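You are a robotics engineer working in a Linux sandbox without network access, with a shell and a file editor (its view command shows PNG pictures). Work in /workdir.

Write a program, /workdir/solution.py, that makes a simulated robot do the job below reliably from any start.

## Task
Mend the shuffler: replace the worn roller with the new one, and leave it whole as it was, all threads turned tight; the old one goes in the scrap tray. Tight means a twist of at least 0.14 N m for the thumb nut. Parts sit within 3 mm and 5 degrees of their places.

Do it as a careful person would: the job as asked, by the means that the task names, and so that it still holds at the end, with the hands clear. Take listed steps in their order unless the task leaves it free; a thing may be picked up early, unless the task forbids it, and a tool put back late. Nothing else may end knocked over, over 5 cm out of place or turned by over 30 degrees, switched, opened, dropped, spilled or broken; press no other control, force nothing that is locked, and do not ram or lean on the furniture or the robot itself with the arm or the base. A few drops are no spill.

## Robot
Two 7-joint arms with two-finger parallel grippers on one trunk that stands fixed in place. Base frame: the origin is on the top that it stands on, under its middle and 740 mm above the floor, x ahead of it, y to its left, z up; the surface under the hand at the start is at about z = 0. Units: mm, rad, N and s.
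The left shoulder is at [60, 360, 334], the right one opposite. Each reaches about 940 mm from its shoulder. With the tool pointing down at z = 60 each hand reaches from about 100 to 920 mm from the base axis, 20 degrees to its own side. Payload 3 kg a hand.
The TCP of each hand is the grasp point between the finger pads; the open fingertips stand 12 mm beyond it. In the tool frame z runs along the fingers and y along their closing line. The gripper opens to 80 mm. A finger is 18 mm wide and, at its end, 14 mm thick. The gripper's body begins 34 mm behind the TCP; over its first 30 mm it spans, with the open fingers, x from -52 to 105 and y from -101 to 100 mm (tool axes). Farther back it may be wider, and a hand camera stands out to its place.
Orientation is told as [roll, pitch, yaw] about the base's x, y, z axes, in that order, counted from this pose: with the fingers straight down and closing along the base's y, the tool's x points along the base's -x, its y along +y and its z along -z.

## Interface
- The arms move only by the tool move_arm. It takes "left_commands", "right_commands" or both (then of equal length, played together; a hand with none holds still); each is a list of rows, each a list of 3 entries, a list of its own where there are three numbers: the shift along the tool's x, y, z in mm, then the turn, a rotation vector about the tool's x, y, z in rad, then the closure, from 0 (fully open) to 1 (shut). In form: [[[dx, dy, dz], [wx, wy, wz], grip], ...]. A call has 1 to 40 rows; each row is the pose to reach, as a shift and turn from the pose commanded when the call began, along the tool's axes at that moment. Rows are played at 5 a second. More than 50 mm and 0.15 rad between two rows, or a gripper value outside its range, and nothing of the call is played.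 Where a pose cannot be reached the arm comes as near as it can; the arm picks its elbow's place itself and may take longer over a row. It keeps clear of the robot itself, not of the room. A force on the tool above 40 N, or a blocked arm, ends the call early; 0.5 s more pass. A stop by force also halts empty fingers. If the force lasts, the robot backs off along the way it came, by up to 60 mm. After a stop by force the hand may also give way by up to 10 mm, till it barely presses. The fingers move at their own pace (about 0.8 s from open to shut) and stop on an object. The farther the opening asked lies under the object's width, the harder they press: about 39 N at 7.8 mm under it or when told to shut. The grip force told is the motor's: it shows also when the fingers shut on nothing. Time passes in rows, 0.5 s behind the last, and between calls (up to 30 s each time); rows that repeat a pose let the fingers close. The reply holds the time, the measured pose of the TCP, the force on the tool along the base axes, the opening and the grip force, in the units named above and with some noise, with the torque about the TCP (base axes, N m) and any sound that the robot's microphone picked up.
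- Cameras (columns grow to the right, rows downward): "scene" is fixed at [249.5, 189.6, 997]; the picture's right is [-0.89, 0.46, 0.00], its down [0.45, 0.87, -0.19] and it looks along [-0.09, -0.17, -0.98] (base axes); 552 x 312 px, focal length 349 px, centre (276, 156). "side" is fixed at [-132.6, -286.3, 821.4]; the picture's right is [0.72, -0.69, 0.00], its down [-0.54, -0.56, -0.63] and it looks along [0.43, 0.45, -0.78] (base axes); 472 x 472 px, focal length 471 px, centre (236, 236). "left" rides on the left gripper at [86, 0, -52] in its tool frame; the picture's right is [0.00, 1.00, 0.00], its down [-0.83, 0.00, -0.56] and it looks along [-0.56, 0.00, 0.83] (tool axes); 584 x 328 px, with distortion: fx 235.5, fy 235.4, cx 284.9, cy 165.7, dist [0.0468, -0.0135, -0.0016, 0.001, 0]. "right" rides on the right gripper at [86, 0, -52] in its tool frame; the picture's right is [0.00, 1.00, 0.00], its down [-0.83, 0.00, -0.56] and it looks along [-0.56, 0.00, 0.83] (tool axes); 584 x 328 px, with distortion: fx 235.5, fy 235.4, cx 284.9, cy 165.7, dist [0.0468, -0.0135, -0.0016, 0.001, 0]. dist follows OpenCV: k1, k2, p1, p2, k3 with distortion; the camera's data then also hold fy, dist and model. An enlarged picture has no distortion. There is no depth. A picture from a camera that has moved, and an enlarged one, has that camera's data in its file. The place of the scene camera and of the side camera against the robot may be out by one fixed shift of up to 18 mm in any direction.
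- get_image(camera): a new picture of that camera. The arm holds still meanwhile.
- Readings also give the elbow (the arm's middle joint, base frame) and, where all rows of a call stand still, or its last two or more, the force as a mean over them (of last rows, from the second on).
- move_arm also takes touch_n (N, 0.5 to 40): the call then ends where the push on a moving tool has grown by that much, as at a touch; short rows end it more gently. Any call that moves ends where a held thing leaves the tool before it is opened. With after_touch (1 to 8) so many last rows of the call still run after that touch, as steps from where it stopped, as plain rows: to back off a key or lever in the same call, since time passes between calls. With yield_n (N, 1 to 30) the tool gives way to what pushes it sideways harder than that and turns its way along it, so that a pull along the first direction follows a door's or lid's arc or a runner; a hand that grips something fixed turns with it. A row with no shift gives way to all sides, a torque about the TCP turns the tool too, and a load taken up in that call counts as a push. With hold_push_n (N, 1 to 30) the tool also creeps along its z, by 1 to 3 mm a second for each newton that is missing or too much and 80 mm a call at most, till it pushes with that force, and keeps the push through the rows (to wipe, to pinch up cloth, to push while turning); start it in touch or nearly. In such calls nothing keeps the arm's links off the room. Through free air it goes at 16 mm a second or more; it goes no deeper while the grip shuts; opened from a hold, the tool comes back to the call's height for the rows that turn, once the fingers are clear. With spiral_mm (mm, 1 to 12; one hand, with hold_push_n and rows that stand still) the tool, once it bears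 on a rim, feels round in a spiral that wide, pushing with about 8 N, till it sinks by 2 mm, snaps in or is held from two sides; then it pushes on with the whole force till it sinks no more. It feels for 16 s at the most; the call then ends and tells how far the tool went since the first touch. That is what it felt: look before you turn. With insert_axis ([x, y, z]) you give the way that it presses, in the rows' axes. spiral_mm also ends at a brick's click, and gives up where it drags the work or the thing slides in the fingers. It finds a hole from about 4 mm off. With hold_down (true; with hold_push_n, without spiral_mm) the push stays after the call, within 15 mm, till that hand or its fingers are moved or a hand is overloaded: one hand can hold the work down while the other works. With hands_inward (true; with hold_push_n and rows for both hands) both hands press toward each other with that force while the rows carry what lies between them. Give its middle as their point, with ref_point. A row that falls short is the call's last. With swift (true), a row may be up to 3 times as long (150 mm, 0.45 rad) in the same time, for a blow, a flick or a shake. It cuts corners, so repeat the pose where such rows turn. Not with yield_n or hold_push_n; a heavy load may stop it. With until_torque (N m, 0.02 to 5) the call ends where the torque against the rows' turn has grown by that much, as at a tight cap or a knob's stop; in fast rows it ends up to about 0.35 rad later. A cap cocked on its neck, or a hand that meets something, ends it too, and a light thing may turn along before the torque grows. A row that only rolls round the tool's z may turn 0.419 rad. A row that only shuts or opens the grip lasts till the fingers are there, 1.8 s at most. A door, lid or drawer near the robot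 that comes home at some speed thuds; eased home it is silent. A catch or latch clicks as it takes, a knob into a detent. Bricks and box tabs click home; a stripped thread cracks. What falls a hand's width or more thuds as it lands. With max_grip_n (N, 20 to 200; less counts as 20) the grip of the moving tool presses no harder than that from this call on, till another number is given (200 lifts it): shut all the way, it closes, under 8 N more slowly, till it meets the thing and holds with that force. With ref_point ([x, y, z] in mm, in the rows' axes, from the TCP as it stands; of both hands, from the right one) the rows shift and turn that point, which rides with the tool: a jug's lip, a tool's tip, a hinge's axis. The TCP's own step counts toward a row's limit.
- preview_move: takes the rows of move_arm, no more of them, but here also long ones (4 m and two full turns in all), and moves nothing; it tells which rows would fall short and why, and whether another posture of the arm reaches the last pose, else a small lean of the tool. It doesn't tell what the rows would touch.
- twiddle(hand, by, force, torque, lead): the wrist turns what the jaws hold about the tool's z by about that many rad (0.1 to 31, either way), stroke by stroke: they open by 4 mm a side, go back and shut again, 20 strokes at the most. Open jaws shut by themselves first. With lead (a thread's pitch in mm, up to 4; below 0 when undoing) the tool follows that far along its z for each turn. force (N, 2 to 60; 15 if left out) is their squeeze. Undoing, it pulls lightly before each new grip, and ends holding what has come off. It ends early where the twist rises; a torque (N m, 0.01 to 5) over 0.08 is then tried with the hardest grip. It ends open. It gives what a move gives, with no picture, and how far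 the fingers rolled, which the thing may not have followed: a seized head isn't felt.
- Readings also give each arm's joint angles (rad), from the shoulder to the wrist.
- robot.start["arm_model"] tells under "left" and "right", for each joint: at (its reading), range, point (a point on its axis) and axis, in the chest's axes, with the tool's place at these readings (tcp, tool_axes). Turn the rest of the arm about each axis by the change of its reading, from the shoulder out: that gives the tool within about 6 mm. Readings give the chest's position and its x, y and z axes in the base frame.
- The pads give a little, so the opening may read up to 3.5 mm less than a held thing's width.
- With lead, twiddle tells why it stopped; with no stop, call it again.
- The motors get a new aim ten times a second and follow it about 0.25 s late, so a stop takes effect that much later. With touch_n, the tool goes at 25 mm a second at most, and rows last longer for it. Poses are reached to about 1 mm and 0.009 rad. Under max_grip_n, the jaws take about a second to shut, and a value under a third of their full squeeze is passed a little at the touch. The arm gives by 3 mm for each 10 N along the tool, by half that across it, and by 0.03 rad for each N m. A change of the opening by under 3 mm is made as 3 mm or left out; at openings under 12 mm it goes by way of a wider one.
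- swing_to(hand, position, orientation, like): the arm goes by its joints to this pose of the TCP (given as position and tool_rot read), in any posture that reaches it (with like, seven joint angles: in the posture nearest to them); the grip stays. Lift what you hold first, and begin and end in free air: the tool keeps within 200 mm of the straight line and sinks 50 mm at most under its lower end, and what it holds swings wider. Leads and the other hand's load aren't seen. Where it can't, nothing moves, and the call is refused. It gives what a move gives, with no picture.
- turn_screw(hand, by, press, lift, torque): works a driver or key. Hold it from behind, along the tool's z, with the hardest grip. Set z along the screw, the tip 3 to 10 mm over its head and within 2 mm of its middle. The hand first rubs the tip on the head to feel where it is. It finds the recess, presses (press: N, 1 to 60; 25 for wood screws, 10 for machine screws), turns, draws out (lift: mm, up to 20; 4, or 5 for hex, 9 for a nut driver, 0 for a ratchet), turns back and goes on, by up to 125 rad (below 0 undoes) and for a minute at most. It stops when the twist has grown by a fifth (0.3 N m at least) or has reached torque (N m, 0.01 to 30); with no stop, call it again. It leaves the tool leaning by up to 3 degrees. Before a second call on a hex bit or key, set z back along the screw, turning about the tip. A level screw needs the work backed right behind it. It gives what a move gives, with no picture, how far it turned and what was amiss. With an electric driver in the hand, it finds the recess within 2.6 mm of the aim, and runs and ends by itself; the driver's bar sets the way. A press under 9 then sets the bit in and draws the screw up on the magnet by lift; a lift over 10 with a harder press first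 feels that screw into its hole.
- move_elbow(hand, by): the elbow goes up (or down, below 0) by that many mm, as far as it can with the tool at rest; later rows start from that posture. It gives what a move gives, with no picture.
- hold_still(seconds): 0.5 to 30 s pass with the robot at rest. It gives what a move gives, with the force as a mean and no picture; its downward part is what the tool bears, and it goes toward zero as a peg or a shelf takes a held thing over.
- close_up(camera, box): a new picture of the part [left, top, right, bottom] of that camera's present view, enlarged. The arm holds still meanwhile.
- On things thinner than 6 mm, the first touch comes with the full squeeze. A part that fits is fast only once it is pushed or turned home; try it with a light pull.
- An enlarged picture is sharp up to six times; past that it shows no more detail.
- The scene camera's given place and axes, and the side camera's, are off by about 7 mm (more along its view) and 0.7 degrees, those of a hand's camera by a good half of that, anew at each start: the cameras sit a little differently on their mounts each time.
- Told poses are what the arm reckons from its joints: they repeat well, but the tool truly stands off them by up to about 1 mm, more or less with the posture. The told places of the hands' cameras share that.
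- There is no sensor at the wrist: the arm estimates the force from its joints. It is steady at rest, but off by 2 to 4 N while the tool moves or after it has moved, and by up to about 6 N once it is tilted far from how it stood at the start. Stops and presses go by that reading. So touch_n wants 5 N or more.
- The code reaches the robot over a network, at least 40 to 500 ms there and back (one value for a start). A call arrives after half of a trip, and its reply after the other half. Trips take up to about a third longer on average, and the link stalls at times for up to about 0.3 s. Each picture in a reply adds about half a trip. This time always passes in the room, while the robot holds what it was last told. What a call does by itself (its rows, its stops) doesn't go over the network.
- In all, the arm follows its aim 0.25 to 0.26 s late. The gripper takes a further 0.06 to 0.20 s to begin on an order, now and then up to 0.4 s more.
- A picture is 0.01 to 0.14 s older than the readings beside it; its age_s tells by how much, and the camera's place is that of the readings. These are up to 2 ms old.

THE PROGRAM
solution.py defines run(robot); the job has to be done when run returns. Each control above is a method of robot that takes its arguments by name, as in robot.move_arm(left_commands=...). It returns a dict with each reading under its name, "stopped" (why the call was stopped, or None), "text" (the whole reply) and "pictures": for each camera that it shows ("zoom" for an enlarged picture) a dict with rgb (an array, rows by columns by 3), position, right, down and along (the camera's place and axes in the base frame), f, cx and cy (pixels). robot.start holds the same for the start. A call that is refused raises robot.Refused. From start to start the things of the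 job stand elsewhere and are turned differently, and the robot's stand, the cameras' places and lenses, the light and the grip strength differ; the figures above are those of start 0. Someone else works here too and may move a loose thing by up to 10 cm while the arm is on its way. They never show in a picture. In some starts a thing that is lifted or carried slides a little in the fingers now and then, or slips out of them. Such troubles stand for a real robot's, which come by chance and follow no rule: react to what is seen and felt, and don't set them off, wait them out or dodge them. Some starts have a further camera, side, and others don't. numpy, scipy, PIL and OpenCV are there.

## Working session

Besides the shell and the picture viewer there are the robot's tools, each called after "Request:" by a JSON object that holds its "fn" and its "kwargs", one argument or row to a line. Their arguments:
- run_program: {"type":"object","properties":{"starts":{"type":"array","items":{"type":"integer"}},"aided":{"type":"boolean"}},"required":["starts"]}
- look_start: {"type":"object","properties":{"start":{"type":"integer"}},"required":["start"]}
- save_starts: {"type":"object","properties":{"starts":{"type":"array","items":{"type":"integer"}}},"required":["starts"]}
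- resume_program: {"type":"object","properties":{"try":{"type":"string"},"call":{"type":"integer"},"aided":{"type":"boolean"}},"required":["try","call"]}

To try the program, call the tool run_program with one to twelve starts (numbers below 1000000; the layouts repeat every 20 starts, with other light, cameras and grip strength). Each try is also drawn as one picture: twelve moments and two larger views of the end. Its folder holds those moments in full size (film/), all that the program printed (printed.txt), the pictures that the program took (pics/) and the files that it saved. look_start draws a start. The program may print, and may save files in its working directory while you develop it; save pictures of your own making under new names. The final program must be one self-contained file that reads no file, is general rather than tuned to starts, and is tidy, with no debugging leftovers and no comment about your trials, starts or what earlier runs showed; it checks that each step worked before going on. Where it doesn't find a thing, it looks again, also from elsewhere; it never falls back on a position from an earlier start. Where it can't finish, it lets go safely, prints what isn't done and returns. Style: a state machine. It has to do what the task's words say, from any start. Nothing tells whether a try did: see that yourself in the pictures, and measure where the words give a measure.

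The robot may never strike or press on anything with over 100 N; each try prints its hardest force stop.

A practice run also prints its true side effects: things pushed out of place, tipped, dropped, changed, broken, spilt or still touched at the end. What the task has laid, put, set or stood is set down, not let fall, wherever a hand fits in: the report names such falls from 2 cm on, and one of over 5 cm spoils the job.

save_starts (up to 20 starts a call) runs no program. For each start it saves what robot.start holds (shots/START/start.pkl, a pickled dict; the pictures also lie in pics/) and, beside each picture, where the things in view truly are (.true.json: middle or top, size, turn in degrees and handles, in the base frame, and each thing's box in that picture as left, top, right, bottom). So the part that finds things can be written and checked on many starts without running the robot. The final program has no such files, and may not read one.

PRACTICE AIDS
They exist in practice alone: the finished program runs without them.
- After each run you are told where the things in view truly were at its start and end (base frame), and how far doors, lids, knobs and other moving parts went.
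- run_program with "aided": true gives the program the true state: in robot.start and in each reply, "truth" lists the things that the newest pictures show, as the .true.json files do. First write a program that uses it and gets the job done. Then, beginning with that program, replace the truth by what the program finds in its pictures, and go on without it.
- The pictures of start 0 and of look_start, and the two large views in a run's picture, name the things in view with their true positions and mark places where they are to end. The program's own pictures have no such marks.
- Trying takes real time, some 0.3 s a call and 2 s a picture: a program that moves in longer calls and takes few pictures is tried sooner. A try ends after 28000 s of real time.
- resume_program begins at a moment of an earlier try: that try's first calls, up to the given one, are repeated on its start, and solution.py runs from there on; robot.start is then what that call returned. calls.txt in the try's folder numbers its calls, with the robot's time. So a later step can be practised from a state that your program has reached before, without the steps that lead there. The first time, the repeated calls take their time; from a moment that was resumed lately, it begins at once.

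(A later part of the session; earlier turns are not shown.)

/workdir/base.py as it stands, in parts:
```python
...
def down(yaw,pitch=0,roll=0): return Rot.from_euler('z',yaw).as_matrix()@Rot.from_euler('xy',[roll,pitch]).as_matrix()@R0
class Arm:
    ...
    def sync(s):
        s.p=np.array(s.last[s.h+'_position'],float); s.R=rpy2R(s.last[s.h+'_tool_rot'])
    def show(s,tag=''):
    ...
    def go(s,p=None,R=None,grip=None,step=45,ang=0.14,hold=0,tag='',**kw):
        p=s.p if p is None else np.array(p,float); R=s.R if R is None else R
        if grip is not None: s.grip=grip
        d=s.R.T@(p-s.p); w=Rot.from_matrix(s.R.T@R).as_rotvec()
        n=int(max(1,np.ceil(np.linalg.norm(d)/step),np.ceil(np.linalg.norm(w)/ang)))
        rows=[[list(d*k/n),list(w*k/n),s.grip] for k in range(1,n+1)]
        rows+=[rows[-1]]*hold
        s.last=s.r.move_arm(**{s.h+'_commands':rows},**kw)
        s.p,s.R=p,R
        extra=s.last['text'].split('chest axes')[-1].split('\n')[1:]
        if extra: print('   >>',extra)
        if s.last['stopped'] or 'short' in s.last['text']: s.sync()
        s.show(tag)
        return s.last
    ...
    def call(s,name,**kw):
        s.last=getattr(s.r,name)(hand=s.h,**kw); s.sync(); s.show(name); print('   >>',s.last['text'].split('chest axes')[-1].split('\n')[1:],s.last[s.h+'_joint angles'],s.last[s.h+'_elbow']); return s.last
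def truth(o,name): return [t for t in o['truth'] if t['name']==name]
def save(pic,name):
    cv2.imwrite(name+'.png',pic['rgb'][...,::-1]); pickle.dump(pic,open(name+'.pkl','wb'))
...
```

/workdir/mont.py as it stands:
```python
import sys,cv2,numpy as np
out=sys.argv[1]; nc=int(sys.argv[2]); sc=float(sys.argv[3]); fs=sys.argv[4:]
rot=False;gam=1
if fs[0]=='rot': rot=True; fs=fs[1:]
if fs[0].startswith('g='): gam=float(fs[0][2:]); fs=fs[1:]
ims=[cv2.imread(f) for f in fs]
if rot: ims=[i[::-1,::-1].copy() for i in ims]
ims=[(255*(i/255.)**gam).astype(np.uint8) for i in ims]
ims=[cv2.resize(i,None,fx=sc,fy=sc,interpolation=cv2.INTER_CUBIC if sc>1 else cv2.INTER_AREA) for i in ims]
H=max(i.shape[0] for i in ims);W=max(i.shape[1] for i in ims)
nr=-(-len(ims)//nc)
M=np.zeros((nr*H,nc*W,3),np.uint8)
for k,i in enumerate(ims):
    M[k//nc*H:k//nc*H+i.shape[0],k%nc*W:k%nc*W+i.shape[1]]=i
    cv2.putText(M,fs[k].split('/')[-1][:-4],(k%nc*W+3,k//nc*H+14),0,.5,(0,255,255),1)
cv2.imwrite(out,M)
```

```bash
cd /workdir && for s in 7 16 18 4; do echo == $s; grep -E "^roller|^nut" runs/010_start$s/printed.txt | cut -c1-230; done
```

```text
== 7
roller [107.0, 204.0, 19.0] 12.0 -0.25 -0.5 right hand would fall short: row 1, 2 (row 1: the arm would meet the robot's body; short by 75.0 mm and 0.314 rad; no clear posture reaches the last p
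roller [107.0, 204.0, 19.0] 12.0 -0.25 0 right hand would fall short: row 1, 2 (row 1: the arm would meet the other arm; short by 130.0 mm and 0.541 rad; no clear posture reaches the last pos
roller [107.0, 204.0, 19.0] 12.0 -0.25 0.5 right hand would fall short: row 1, 2 (row 1: the arm would meet the other arm; short by 63.0 mm and 0.279 rad; no clear posture reaches the last pose
roller [107.0, 204.0, 19.0] 12.0 0 -0.5 right hand would fall short: row 1, 2 (row 1: the arm would meet the robot's body; short by 43.0 mm and 0.175 rad; no clear posture reaches the last p
roller [107.0, 204.0, 19.0] 12.0 0 0 right hand would fall short: row 1, 2 (row 1: the arm would meet the other arm; short by 51.0 mm and 0.227 rad; no clear posture reaches the last pose
roller [107.0, 204.0, 19.0] 12.0 0 0.5 right hand would fall short: row 1, 2 (row 1: the arm would meet the robot's body; short by 10.0 mm and 0.052 rad; no clear posture reaches the last p
roller [107.0, 204.0, 19.0] 12.0 0.25 -0.5 right hand would fall short: row 1, 2 (row 1: the arm would meet the robot's body; short by 30.0 mm and 0.122 rad; no clear posture reaches the last p
roller [107.0, 204.0, 19.0] 12.0 0.25 0 right hand would fall short: row 2 (row 2: the arm would meet the robot's body; short by 75.0 mm and 0.0 rad; no clear posture reaches the last pose f
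roller [107.0, 204.0, 19.0] 12.0 0.25 0.5 right hand would fall short: row 2 (row 2: the arm would meet the robot's body; short by 48.0 mm and 0.0 rad; no clear posture reaches the last pose f
roller [107.0, 204.0, 19.0] 192.0 -0.25 -0.5 right hand would fall short: row 2 (row 2: the arm would meet the robot's body; short by 50.0 mm and 0.0 rad; no clear posture reaches the last pose f
roller [107.0, 204.0, 19.0] 192.0 -0.25 0 right hand would fall short: row 2 (row 2: the arm would meet the robot's body; short by 75.0 mm and 0.0 rad; no clear posture reaches the last pose f
roller [107.0, 204.0, 19.0] 192.0 -0.25 0.5 right hand would fall short: row 2 (row 2: the arm would meet the robot's body; short by 70.0 mm and 0.0 rad; no clear posture reaches the last pose f
roller [107.0, 204.0, 19.0] 192.0 0 -0.5 right hand would fall short: row 1, 2 (row 1: the arm would meet the other arm; short by 21.0 mm and 0.122 rad; no clear posture reaches the last pose
roller [107.0, 204.0, 19.0] 192.0 0 0 right hand would fall short: row 1, 2 (row 1: the arm would meet the other arm; short by 50.0 mm and 0.262 rad; no clear posture reaches the last pose
roller [107.0, 204.0, 19.0] 192.0 0 0.5 right hand would fall short: row 1, 2 (row 1: the arm would meet the robot's body; short by 25.0 mm and 0.122 rad; no clear posture reaches the last p
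roller [107.0, 204.0, 19.0] 192.0 0.25 -0.5 right hand would fall short: row 1, 2 (row 1: the arm would meet the robot's body; short by 40.0 mm and 0.227 rad; no clear posture reaches the last p
roller [107.0, 204.0, 19.0] 192.0 0.25 0 right hand would fall short: row 1, 2 (row 1: the arm would meet the other arm; short by 110.0 mm and 0.559 rad; no clear posture reaches the last pos
roller [107.0, 204.0, 19.0] 192.0 0.25 0.5 right hand would fall short: row 1, 2 (row 1: the arm would meet the other arm; short by 170.0 mm and 0.803 rad; no clear posture reaches the last pos
nut [221.22333644 125.27281758 103.        ] 1 every row is in reach
nut [221.22333644 125.27281758 103.        ] -1 every row is in reach
nut [328.77666356 168.72718242 103.        ] 1 every row is in reach
nut [328.77666356 168.72718242 103.        ] -1 every row is in reach
== 16
roller [171.0, 269.0, 19.0] 23.0 -0.25 -0.5 right hand would fall short: row 1, 2 (row 1: the arm would meet the other arm; short by 136.0 mm and 0.506 rad; no clear posture reaches the last pos
roller [171.0, 269.0, 19.0] 23.0 -0.25 0 right hand would fall short: row 1, 2 (row 1: the arm would meet the other arm; short by 153.0 mm and 0.541 rad; no clear posture reaches the last pos
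roller [171.0, 269.0, 19.0] 23.0 -0.25 0.5 right hand would fall short: row 1, 2 (row 1: the arm would meet the other arm; short by 106.0 mm and 0.384 rad; no clear posture reaches the last pos
roller [171.0, 269.0, 19.0] 23.0 0 -0.5 right hand would fall short: row 1, 2 (row 1: the arm would meet the other arm; short by 53.0 mm and 0.192 rad; no clear posture reaches the last pose
roller [171.0, 269.0, 19.0] 23.0 0 0 right hand would fall short: row 1, 2 (row 1: the arm would meet the other arm; short by 63.0 mm and 0.244 rad; no clear posture reaches the last pose
roller [171.0, 269.0, 19.0] 23.0 0 0.5 right hand would fall short: row 2 (row 2: the arm would meet the other arm; short by 97.0 mm and 0.0 rad; no clear posture reaches the last pose from
roller [171.0, 269.0, 19.0] 23.0 0.25 -0.5 right hand would fall short: row 1, 2 (row 1: the arm would meet the robot's body; short by 15.0 mm and 0.052 rad; no clear posture reaches the last p
roller [171.0, 269.0, 19.0] 23.0 0.25 0 right hand would fall short: row 2 (row 2: the arm would meet the robot's body; short by 80.0 mm and 0.0 rad; no clear posture reaches the last pose f
roller [171.0, 269.0, 19.0] 23.0 0.25 0.5 right hand would fall short: row 2 (row 2: the arm would meet the robot's body; short by 22.0 mm and 0.0 rad; no clear posture reaches the last pose f
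roller [171.0, 269.0, 19.0] 203.0 -0.25 -0.5 right hand would fall short: row 2 (row 2: the arm would meet the robot's body; short by 22.0 mm and 0.0 rad; no clear posture reaches the last pose f
roller [171.0, 269.0, 19.0] 203.0 -0.25 0 right hand would fall short: row 2 (row 2: the arm would meet the robot's body; short by 80.0 mm and 0.0 rad; no clear posture reaches the last pose f
roller [171.0, 269.0, 19.0] 203.0 -0.25 0.5 right hand would fall short: row 1, 2 (row 1: the arm would meet the robot's body; short by 17.0 mm and 0.105 rad; no clear posture reaches the last p
roller [171.0, 269.0, 19.0] 203.0 0 -0.5 right hand would fall short: row 2 (row 2: the arm would meet the robot's body; short by 50.0 mm and 0.0 rad; no clear posture reaches the last pose f
roller [171.0, 269.0, 19.0] 203.0 0 0 right hand would fall short: row 1, 2 (row 1: the arm would meet the other arm; short by 63.0 mm and 0.384 rad; no clear posture reaches the last pose
roller [171.0, 269.0, 19.0] 203.0 0 0.5 right hand would fall short: row 1, 2 (row 1: the arm would meet the other arm; short by 125.0 mm and 0.733 rad; no clear posture reaches the last pos
roller [171.0, 269.0, 19.0] 203.0 0.25 -0.5 right hand would fall short: row 1, 2 (row 1: the arm would meet the other arm; short by 49.0 mm and 0.279 rad; no clear posture reaches the last pose
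roller [171.0, 269.0, 19.0] 203.0 0.25 0 right hand would fall short: row 1, 2 (row 1: the arm would meet the other arm; short by 112.0 mm and 0.646 rad; no clear posture reaches the last pos
roller [171.0, 269.0, 19.0] 203.0 0.25 0.5 right hand would fall short: row 1, 2 (row 1: the arm would meet the other arm; short by 174.0 mm and 0.925 rad; no clear posture reaches the last pos
nut [371.3216216  237.33144898 103.        ] 1 every row is in reach
nut [371.3216216  237.33144898 103.        ] -1 every row is in reach
nut [474.6783784  184.66855102 103.        ] 1 every row is in reach
nut [474.6783784  184.66855102 103.        ] -1 every row is in reach
== 18
roller [194.0, 418.0, 19.0] -28.0 -0.25 -0.5 right hand would fall short: row 1, 2 (row 1: the arm would meet the other arm; short by 316.0 mm and 1.431 rad; no clear posture reaches the last pos
roller [194.0, 418.0, 19.0] -28.0 -0.25 0 right hand would fall short: row 1, 2 (row 1: the arm would meet the other arm; short by 202.0 mm and 0.96 rad; no clear posture reaches the last pose
roller [194.0, 418.0, 19.0] -28.0 -0.25 0.5 right hand would fall short: row 1, 2 (row 1: the arm is stretched; short by 48.0 mm and 0.227 rad; no clear posture reaches the last pose from here)
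roller [194.0, 418.0, 19.0] -28.0 0 -0.5 right hand would fall short: row 1, 2 (row 1: the arm would meet the other arm; short by 299.0 mm and 1.361 rad; no clear posture reaches the last pos
roller [194.0, 418.0, 19.0] -28.0 0 0 right hand would fall short: row 1, 2 (row 1: the arm would meet the other arm; short by 164.0 mm and 0.803 rad; no clear posture reaches the last pos
roller [194.0, 418.0, 19.0] -28.0 0 0.5 right hand would fall short: row 1, 2 (row 1: the arm would meet the other arm; short by 36.0 mm and 0.192 rad; no clear posture reaches the last pose
roller [194.0, 418.0, 19.0] -28.0 0.25 -0.5 right hand would fall short: row 1, 2 (row 1: the arm would meet the other arm; short by 278.0 mm and 1.274 rad; no clear posture reaches the last pos
roller [194.0, 418.0, 19.0] -28.0 0.25 0 right hand would fall short: row 1, 2 (row 1: the arm would meet the other arm; short by 139.0 mm and 0.698 rad; no clear posture reaches the last pos
roller [194.0, 418.0, 19.0] -28.0 0.25 0.5 right hand would fall short: row 1, 2 (row 1: the arm would meet the other arm; short by 43.0 mm and 0.244 rad; no clear posture reaches the last pose
roller [194.0, 418.0, 19.0] 152.0 -0.25 -0.5 right hand would fall short: row 2 (row 2: the arm would meet the robot's body; short by 45.0 mm and 0.0 rad; no clear posture reaches the last pose f
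roller [194.0, 418.0, 19.0] 152.0 -0.25 0 right hand would fall short: row 1, 2 (row 1: the arm would meet the other arm; short by 155.0 mm and 0.401 rad; no clear posture reaches the last pos
roller [194.0, 418.0, 19.0] 152.0 -0.25 0.5 right hand would fall short: row 1, 2 (row 1: the arm would meet the other arm; short by 252.0 mm and 0.681 rad; no clear posture reaches the last pos
roller [194.0, 418.0, 19.0] 152.0 0 -0.5 right hand would fall short: row 2 (row 2: the arm would meet the robot's body; short by 14.0 mm and 0.0 rad; no clear posture reaches the last pose f
roller [194.0, 418.0, 19.0] 152.0 0 0 right hand would fall short: row 1, 2 (row 1: the arm would meet the other arm; short by 155.0 mm and 0.384 rad; no clear posture reaches the last pos
roller [194.0, 418.0, 19.0] 152.0 0 0.5 right hand would fall short: row 1, 2 (row 1: the arm would meet the other arm; short by 256.0 mm and 0.628 rad; no clear posture reaches the last pos
roller [194.0, 418.0, 19.0] 152.0 0.25 -0.5 right hand would fall short: row 1, 2 (row 1: the arm is stretched; short by 27.0 mm and 0.07 rad; no clear posture reaches the last pose from here)
roller [194.0, 418.0, 19.0] 152.0 0.25 0 right hand would fall short: row 1, 2 (row 1: the arm would meet the other arm; short by 174.0 mm and 0.419 rad; no clear posture reaches the last pos
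roller [194.0, 418.0, 19.0] 152.0 0.25 0.5 right hand would fall short: row 1, 2 (row 1: the arm would meet the other arm; short by 253.0 mm and 0.593 rad; no clear posture reaches the last pos
nut [278.78903961 234.22935064 103.        ] 1 every row is in reach
nut [278.78903961 234.22935064 103.        ] -1 right hand would fall short: row 11 (row 11: the arm would meet the other arm; short by 0.0 mm and 0.105 rad; another posture of the arm reaches the last pose)
nut [381.21096039 179.77064936 103.        ] 1 every row is in reach
nut [381.21096039 179.77064936 103.        ] -1 every row is in reach
== 4
roller [196.0, 326.0, 19.0] 25.0 -0.25 -0.5 right hand would fall short: row 1, 2 (row 1: the arm would meet the other arm; short by 171.0 mm and 0.576 rad; no clear posture reaches the last pos
roller [196.0, 326.0, 19.0] 25.0 -0.25 0 right hand would fall short: row 1, 2 (row 1: the arm would meet the other arm; short by 187.0 mm and 0.593 rad; no clear posture reaches the last pos
roller [196.0, 326.0, 19.0] 25.0 -0.25 0.5 right hand would fall short: row 1, 2 (row 1: the arm would meet the other arm; short by 128.0 mm and 0.419 rad; no clear posture reaches the last pos
roller [196.0, 326.0, 19.0] 25.0 0 -0.5 right hand would fall short: row 1, 2 (row 1: the arm would meet the other arm; short by 113.0 mm and 0.384 rad; no clear posture reaches the last pos
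roller [196.0, 326.0, 19.0] 25.0 0 0 right hand would fall short: row 1, 2 (row 1: the arm would meet the other arm; short by 76.0 mm and 0.244 rad; no clear posture reaches the last pose
roller [196.0, 326.0, 19.0] 25.0 0 0.5 right hand would fall short: row 2 (row 2: the arm would meet the robot's body; short by 43.0 mm and 0.0 rad; no clear posture reaches the last pose f
roller [196.0, 326.0, 19.0] 25.0 0.25 -0.5 right hand would fall short: row 1, 2 (row 1: the arm would meet the other arm; short by 45.0 mm and 0.157 rad; no clear posture reaches the last pose
roller [196.0, 326.0, 19.0] 25.0 0.25 0 right hand would fall short: row 2 (row 2: the arm would meet the robot's body; short by 75.0 mm and 0.0 rad; no clear posture reaches the last pose f
roller [196.0, 326.0, 19.0] 25.0 0.25 0.5 right hand would fall short: row 2 (row 2: the arm would meet the robot's body; short by 8.0 mm and 0.0 rad; no clear posture reaches the last pose fr
roller [196.0, 326.0, 19.0] 205.0 -0.25 -0.5 every row is in reach
roller [196.0, 326.0, 19.0] 205.0 -0.25 0 right hand would fall short: row 2 (row 2: the arm would meet the robot's body; short by 75.0 mm and 0.0 rad; no clear posture reaches the last pose f
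roller [196.0, 326.0, 19.0] 205.0 -0.25 0.5 right hand would fall short: row 1, 2 (row 1: the arm would meet the other arm; short by 108.0 mm and 0.663 rad; no clear posture reaches the last pos
roller [196.0, 326.0, 19.0] 205.0 0 -0.5 every row is in reach
roller [196.0, 326.0, 19.0] 205.0 0 0 right hand would fall short: row 1, 2 (row 1: the arm would meet the other arm; short by 75.0 mm and 0.419 rad; no clear posture reaches the last pose
roller [196.0, 326.0, 19.0] 205.0 0 0.5 right hand would fall short: row 1, 2 (row 1: the arm would meet the other arm; short by 155.0 mm and 0.855 rad; no clear posture reaches the last pos
roller [196.0, 326.0, 19.0] 205.0 0.25 -0.5 right hand would fall short: row 1, 2 (row 1: the arm is stretched; short by 55.0 mm and 0.314 rad; no clear posture reaches the last pose from here; 
roller [196.0, 326.0, 19.0] 205.0 0.25 0 right hand would fall short: row 1, 2 (row 1: the arm would meet the other arm; short by 125.0 mm and 0.663 rad; no clear posture reaches the last pos
roller [196.0, 326.0, 19.0] 205.0 0.25 0.5 right hand would fall short: row 1, 2 (row 1: the arm would meet the other arm; short by 196.0 mm and 0.995 rad; no clear posture reaches the last pos
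nut [259.6107185  205.66240545 103.        ] 1 every row is in reach
nut [259.6107185  205.66240545 103.        ] -1 every row is in reach
nut [366.3892815  160.33759455 103.        ] 1 every row is in reach
nut [366.3892815  160.33759455 103.        ] -1 every row is in reach
```

```bash
cd /workdir && ls runs/010_start7 runs/010_start7/pics; python3 mont.py v/a.png 3 1 runs/010_start{1,3,4,7,8,9,10,12,14,15,16,18}/scene.png
```

```text
runs/010_start7:
calls.txt
d0.pkl
d0.png
d1.pkl
d1.png
d2.pkl
d2.png
d3.pkl
d3.png
film
film.png
pics
printed.txt
s0.pkl
s0.png
s1.pkl
s1.png
s2.pkl
s2.png
scene.pkl
scene.png
solution.py

runs/010_start7/pics:
000_left.json
000_left.png
000_right.json
000_right.png
000_scene.json
000_scene.png
000_side.json
000_side.png
007_scene.json
007_scene.png
008_right.json
008_right.png
010_right.json
010_right.png
013_right.json
013_right.png
039_zoom.json
039_zoom.png
042_zoom.json
042_zoom.png
044_zoom.json
044_zoom.png
047_zoom.json
047_zoom.png
```

View /workdir/v/a.png

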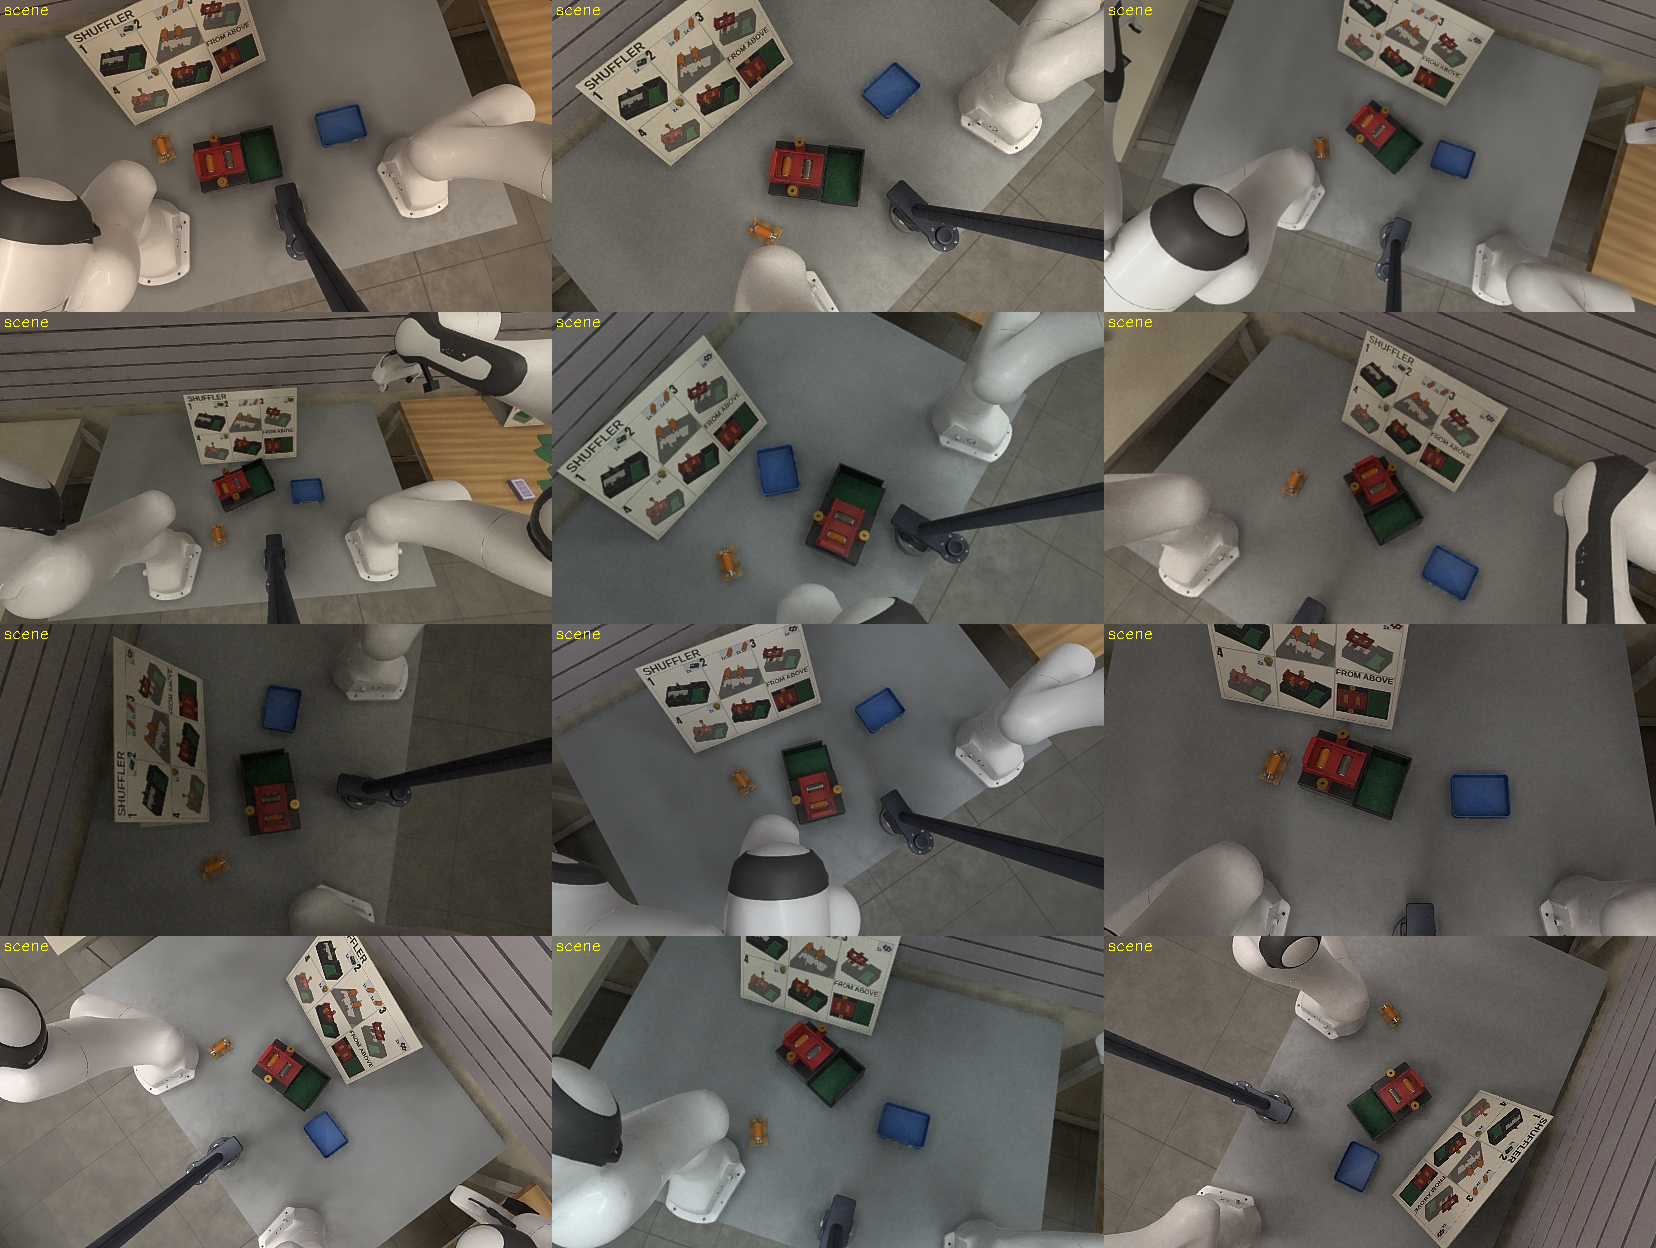

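```bash
cd /workdir && python3 mont.py v/a.png 3 1 g=0.7 runs/004_start0/d{0,1,2,3,4,5}.png runs/006_start0/e{0,1,2,3,4,5}.png && python3 mont.py v/b.png 3 1 g=0.7 runs/007_start0/g{0,1,2,3,4,5}.png runs/009_start0/i{0,1,2,3,4,5}.png
```

```text
(no output)
```

View /workdir/v/a.png

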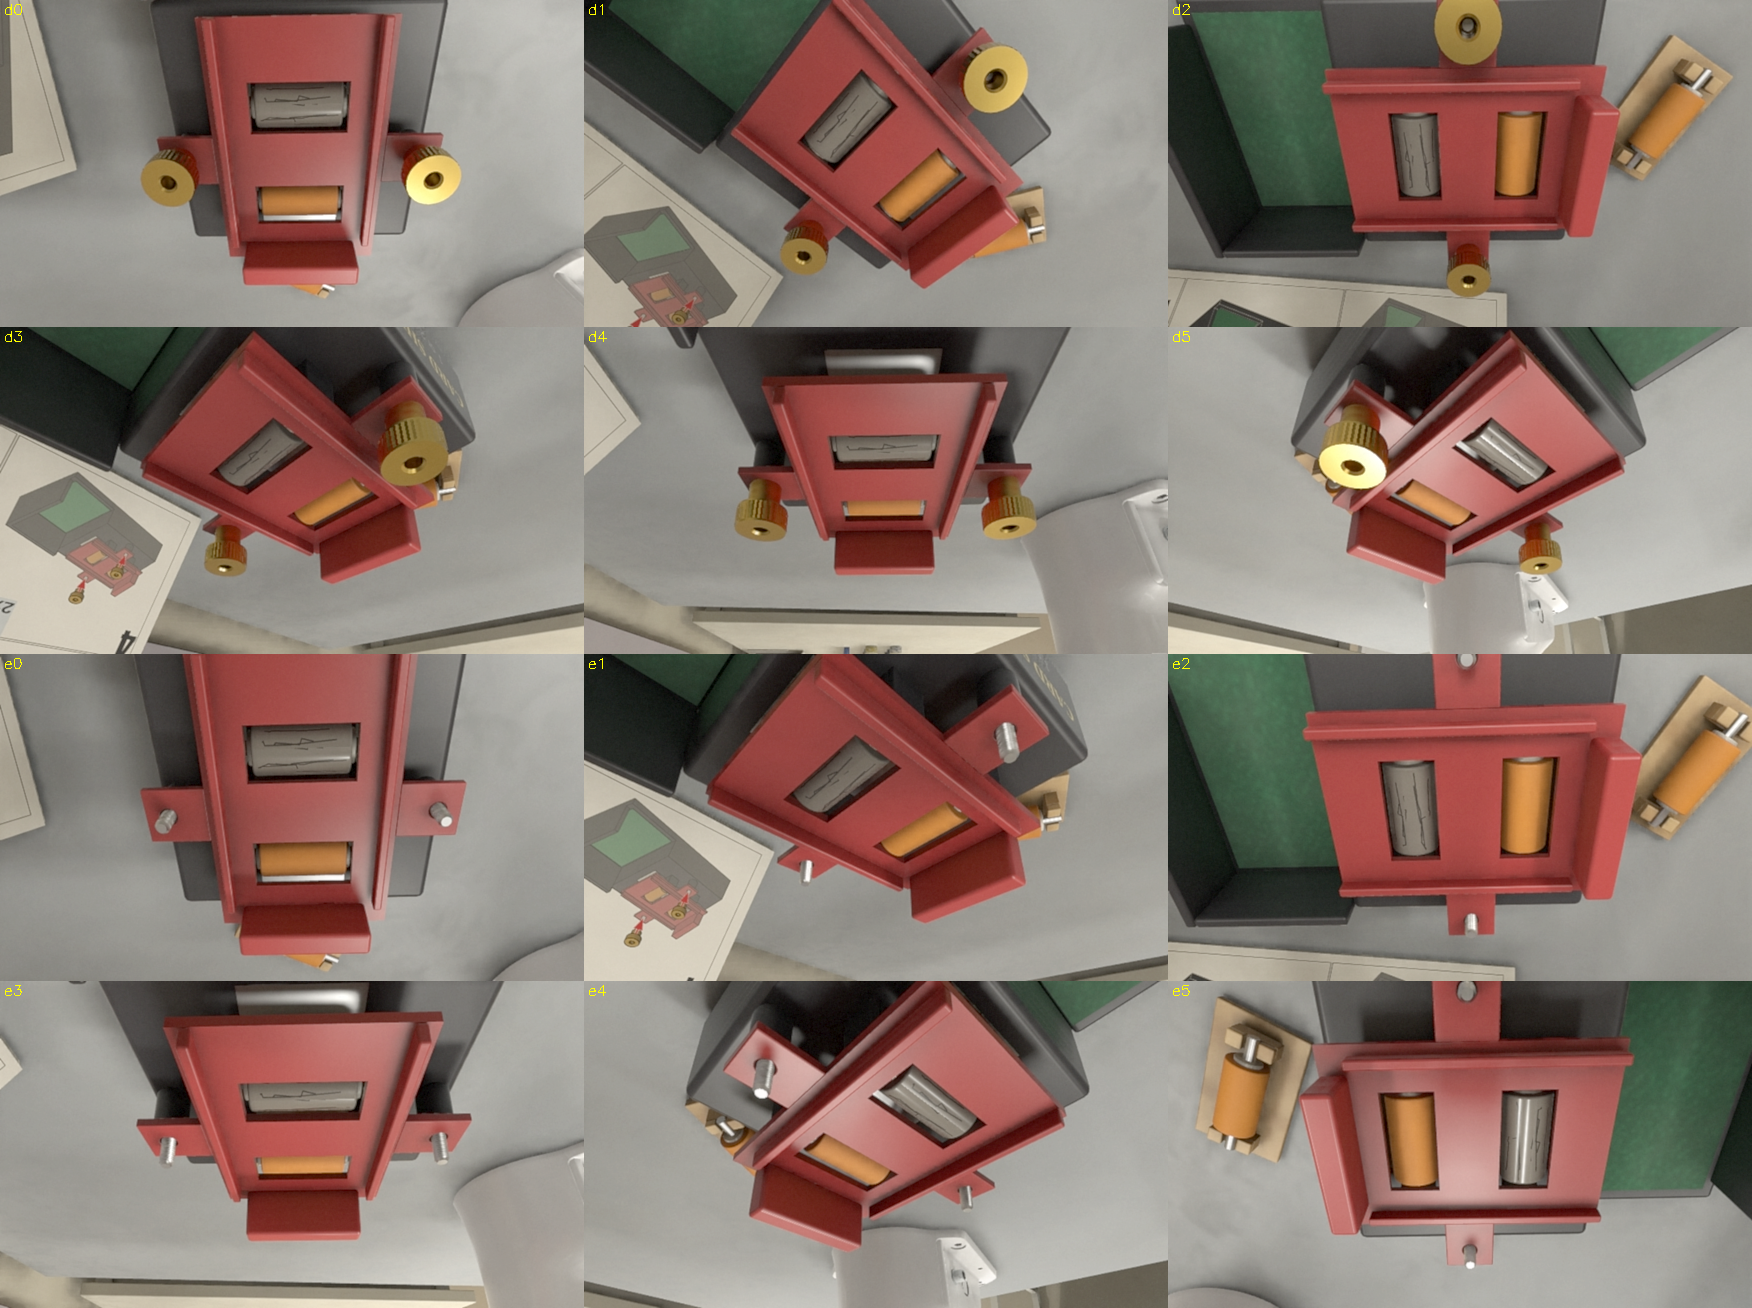

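View /workdir/v/b.png

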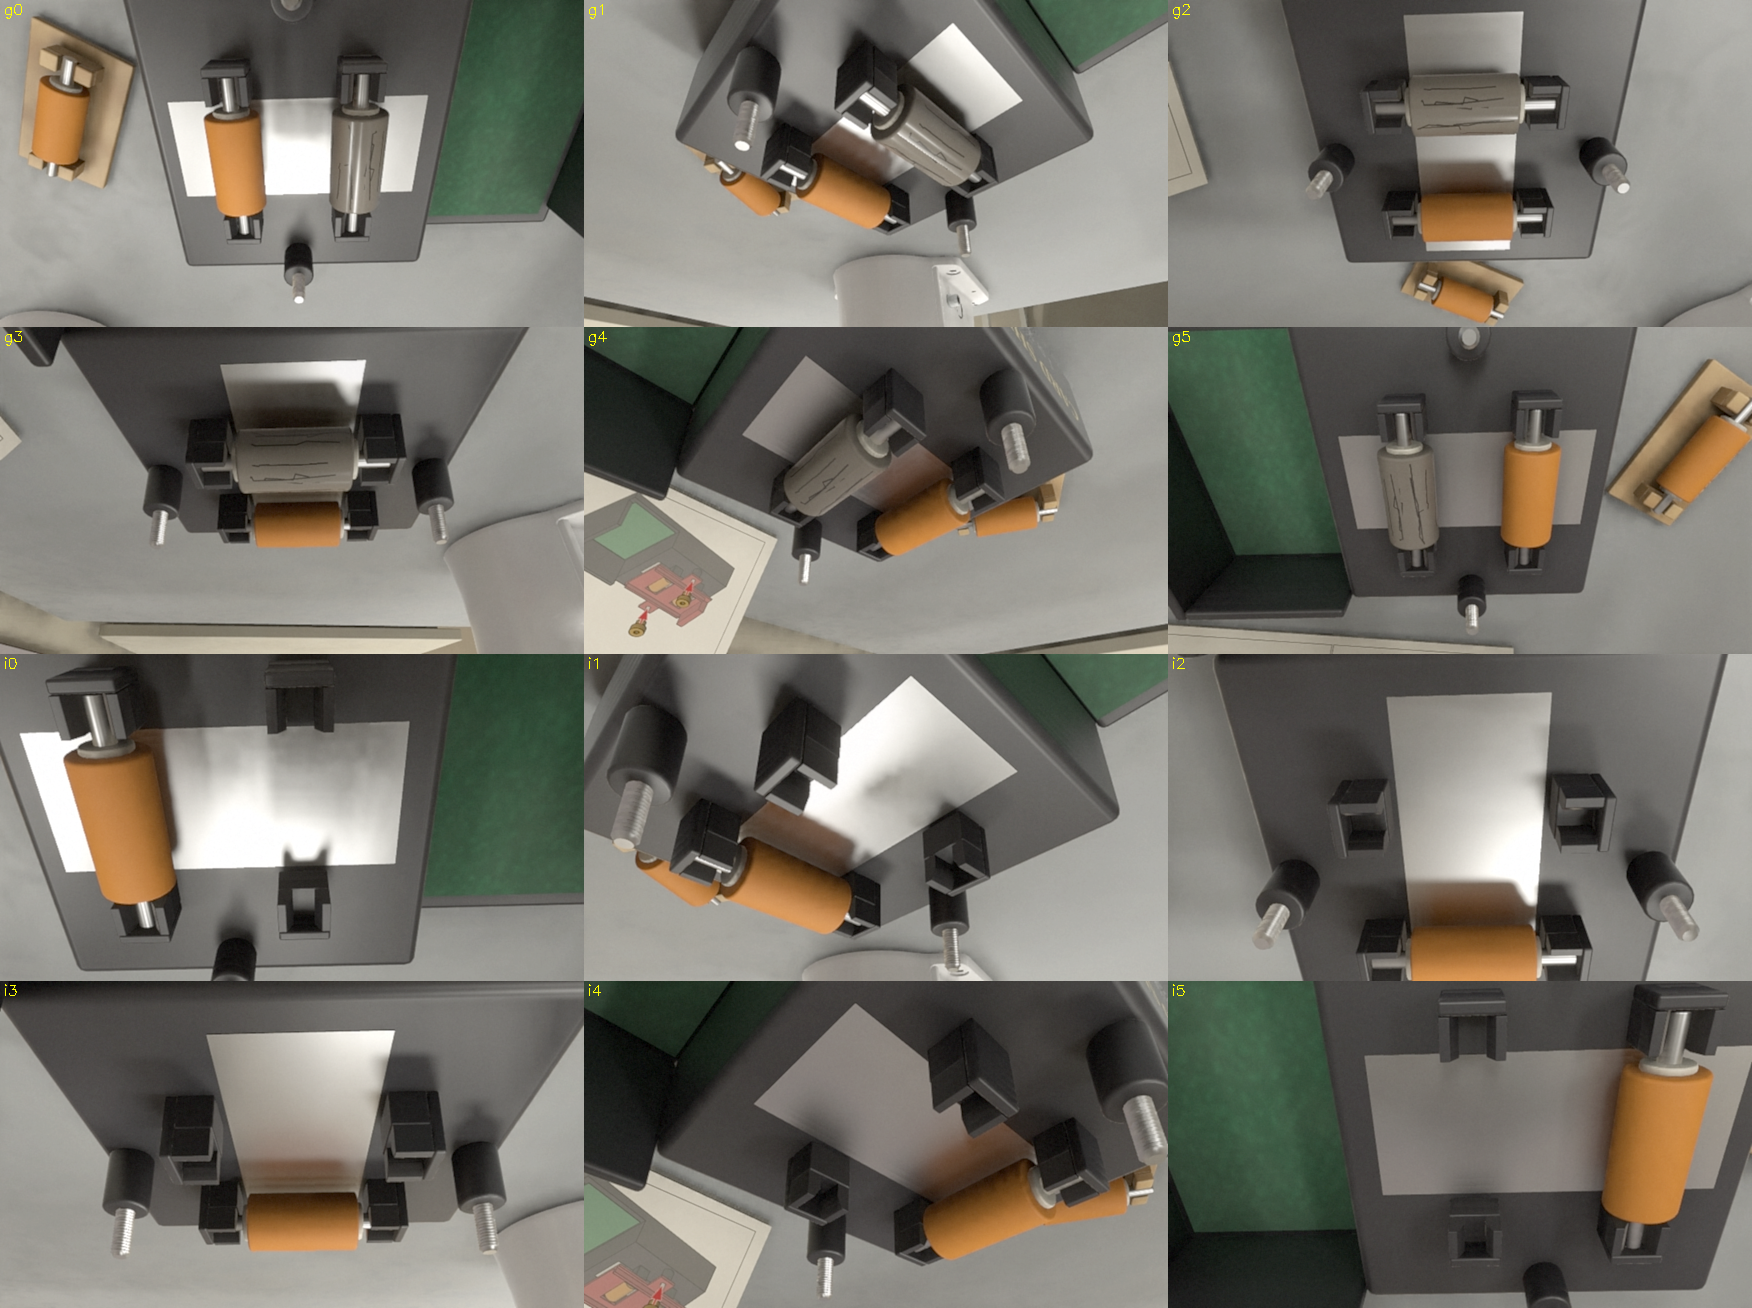

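```bash
cd /workdir && python3 mont.py v/a.png 3 0.9 g=0.7 runs/006_start0/h{0,1,2,3,4}.png runs/007_start0/f{0,1,2,3,4,5,6,7,8}.png runs/009_start0/j{0,1,2,3,4,5,6}.png
```

```text
(no output)
```

View /workdir/v/a.png

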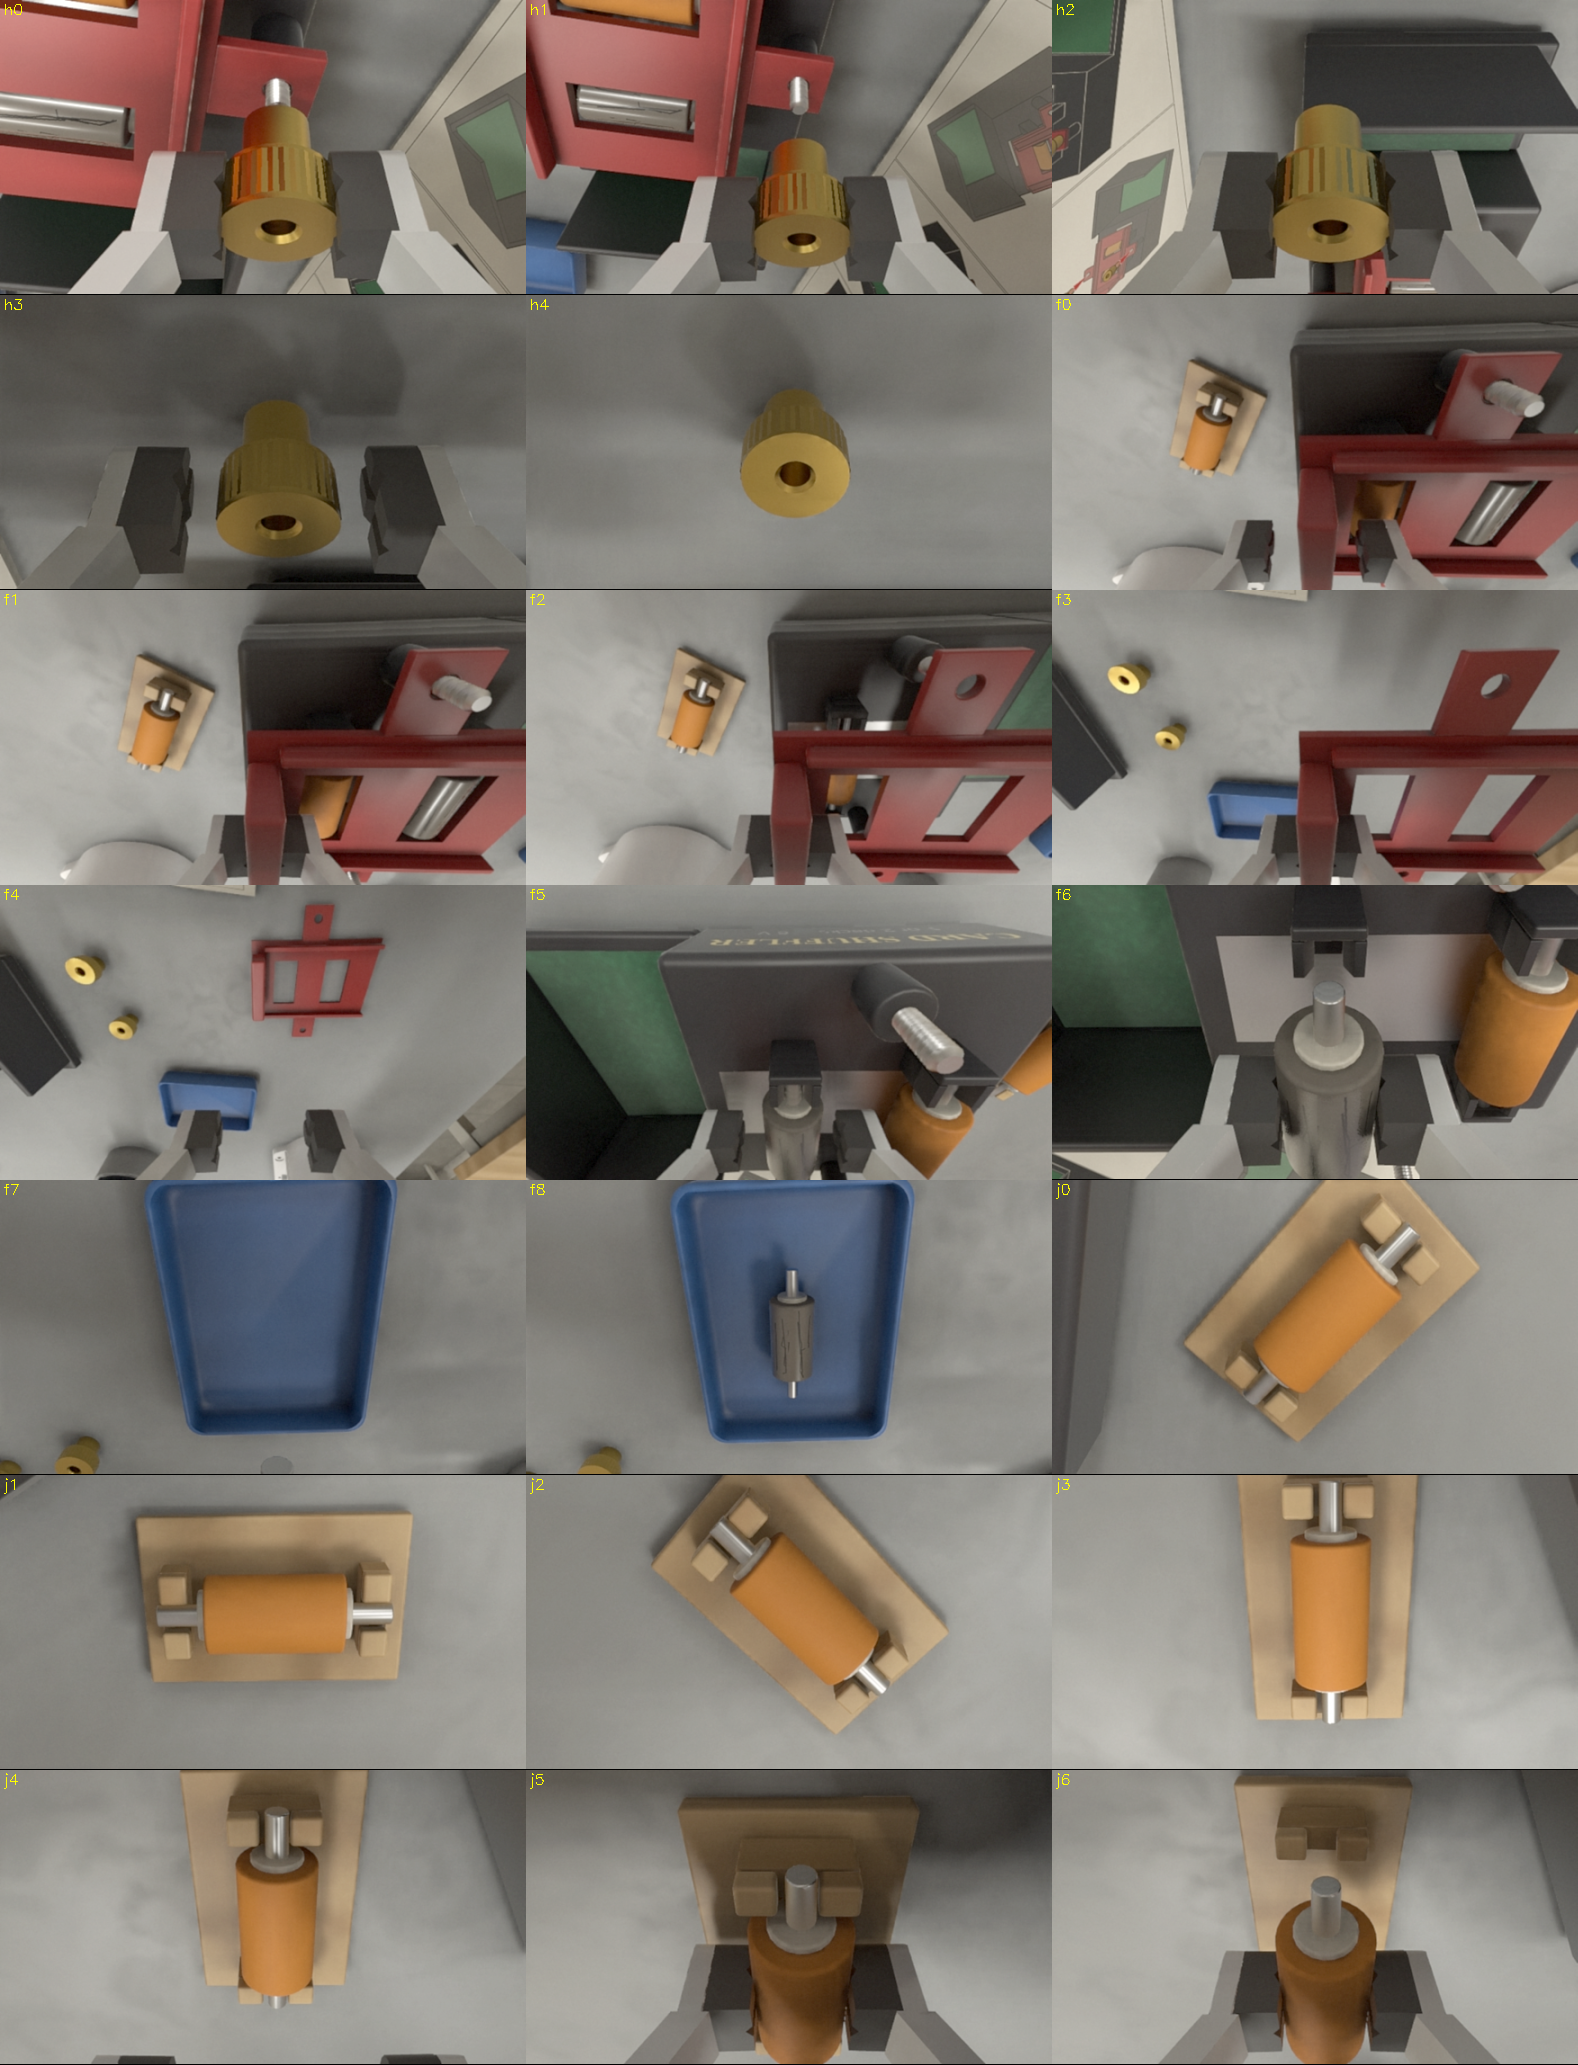

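```bash
cd /workdir && cat > ex8.py <<'EOF'
import re
def prev(A,poses):
    rows=[]
    for p,Rm,*w in poses:
        rows.append([list(A.R.T@(np.array(p)-A.p)),list(Rot.from_matrix(A.R.T@Rm).as_rotvec()),0.5])
    t=A.r.preview_move(**{A.h+'_commands':rows})['text']
    if 'every row' in t: return 'OK'
    m=re.search(r'short: row ([\d, ]+)\(row \d+: (.*?); short by ([\d.]+) mm and ([\d.]+)',t)
    if not m: return t[:80]
    why={'the arm would meet the other arm':'arm',"the arm would meet the robot's body":'body','the arm is stretched':'far'}.get(m[2],m[2])
    return m[1].replace(' ','')+':'+why+':'+str(int(float(m[3])))+('*' if 'another posture' in t else '')
def run(robot):
    import builtins
    log=open('log.txt','w')
    Arm.show=lambda s,tag='':print(tag,s.last[s.h+'_position'],s.last[s.h+'_joint angles'],s.last[s.h+'_elbow'],s.last['stopped'],file=log)
    L=Arm(robot,'left'); R=Arm(robot,'right')
    T={t['name']:t for t in robot.start['truth']}
    L.go(np.r_[L.p[:2],400]);L.go([420,560,400],down(0.5)); L.go([250,720,400],down(1.1))
    L.go([60,770,400],down(1.57)); L.go([-140,710,400],down(2.1))
    R.go(np.r_[R.p[:2],400]); R.go([430,-400,400],down(0.3))
    o=robot.get_image(camera='scene'); p=o['pictures']['scene']; save(p,'scene')
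    T.update({t['name']:t for t in o['truth']})
    nr=T['new roller']; c=np.array(nr['centre'])+[0,0,6]
    def table(A):
        for flip in (90,270,0,180):
            yaw=np.radians(nr['yaw']+flip)
            for roll in (-0.22,0,0.22) if flip%180 else (0,):
                out=[]
                for pit in (-0.3,0,0.3,0.5,0.7,0.85):
                    Rm=down(yaw,pit,roll); cc=c+[0,0,0 if flip%180 else 10]
                    out.append('%14s'%prev(A,[(cc-Rm[:,2]*60+[60,-30,60],Rm),(cc-Rm[:,2]*50,Rm),(cc,Rm)]))
                print(A.h[0],'%4d %5.2f'%(nr['yaw']+flip,roll),*out,file=log)
    R.go([380,50,300],down(1.3)); table(R)
    R.go([430,-400,400],down(0.3))
    L.go([60,770,400],down(1.57)); L.go([250,720,400],down(1.1)); L.go([420,560,400],down(0.5)); L.go([420,350,350],down(0))
    table(L)
    log.close()
EOF
cat base.py ex8.py > solution.py
```

```text
(no output)
```

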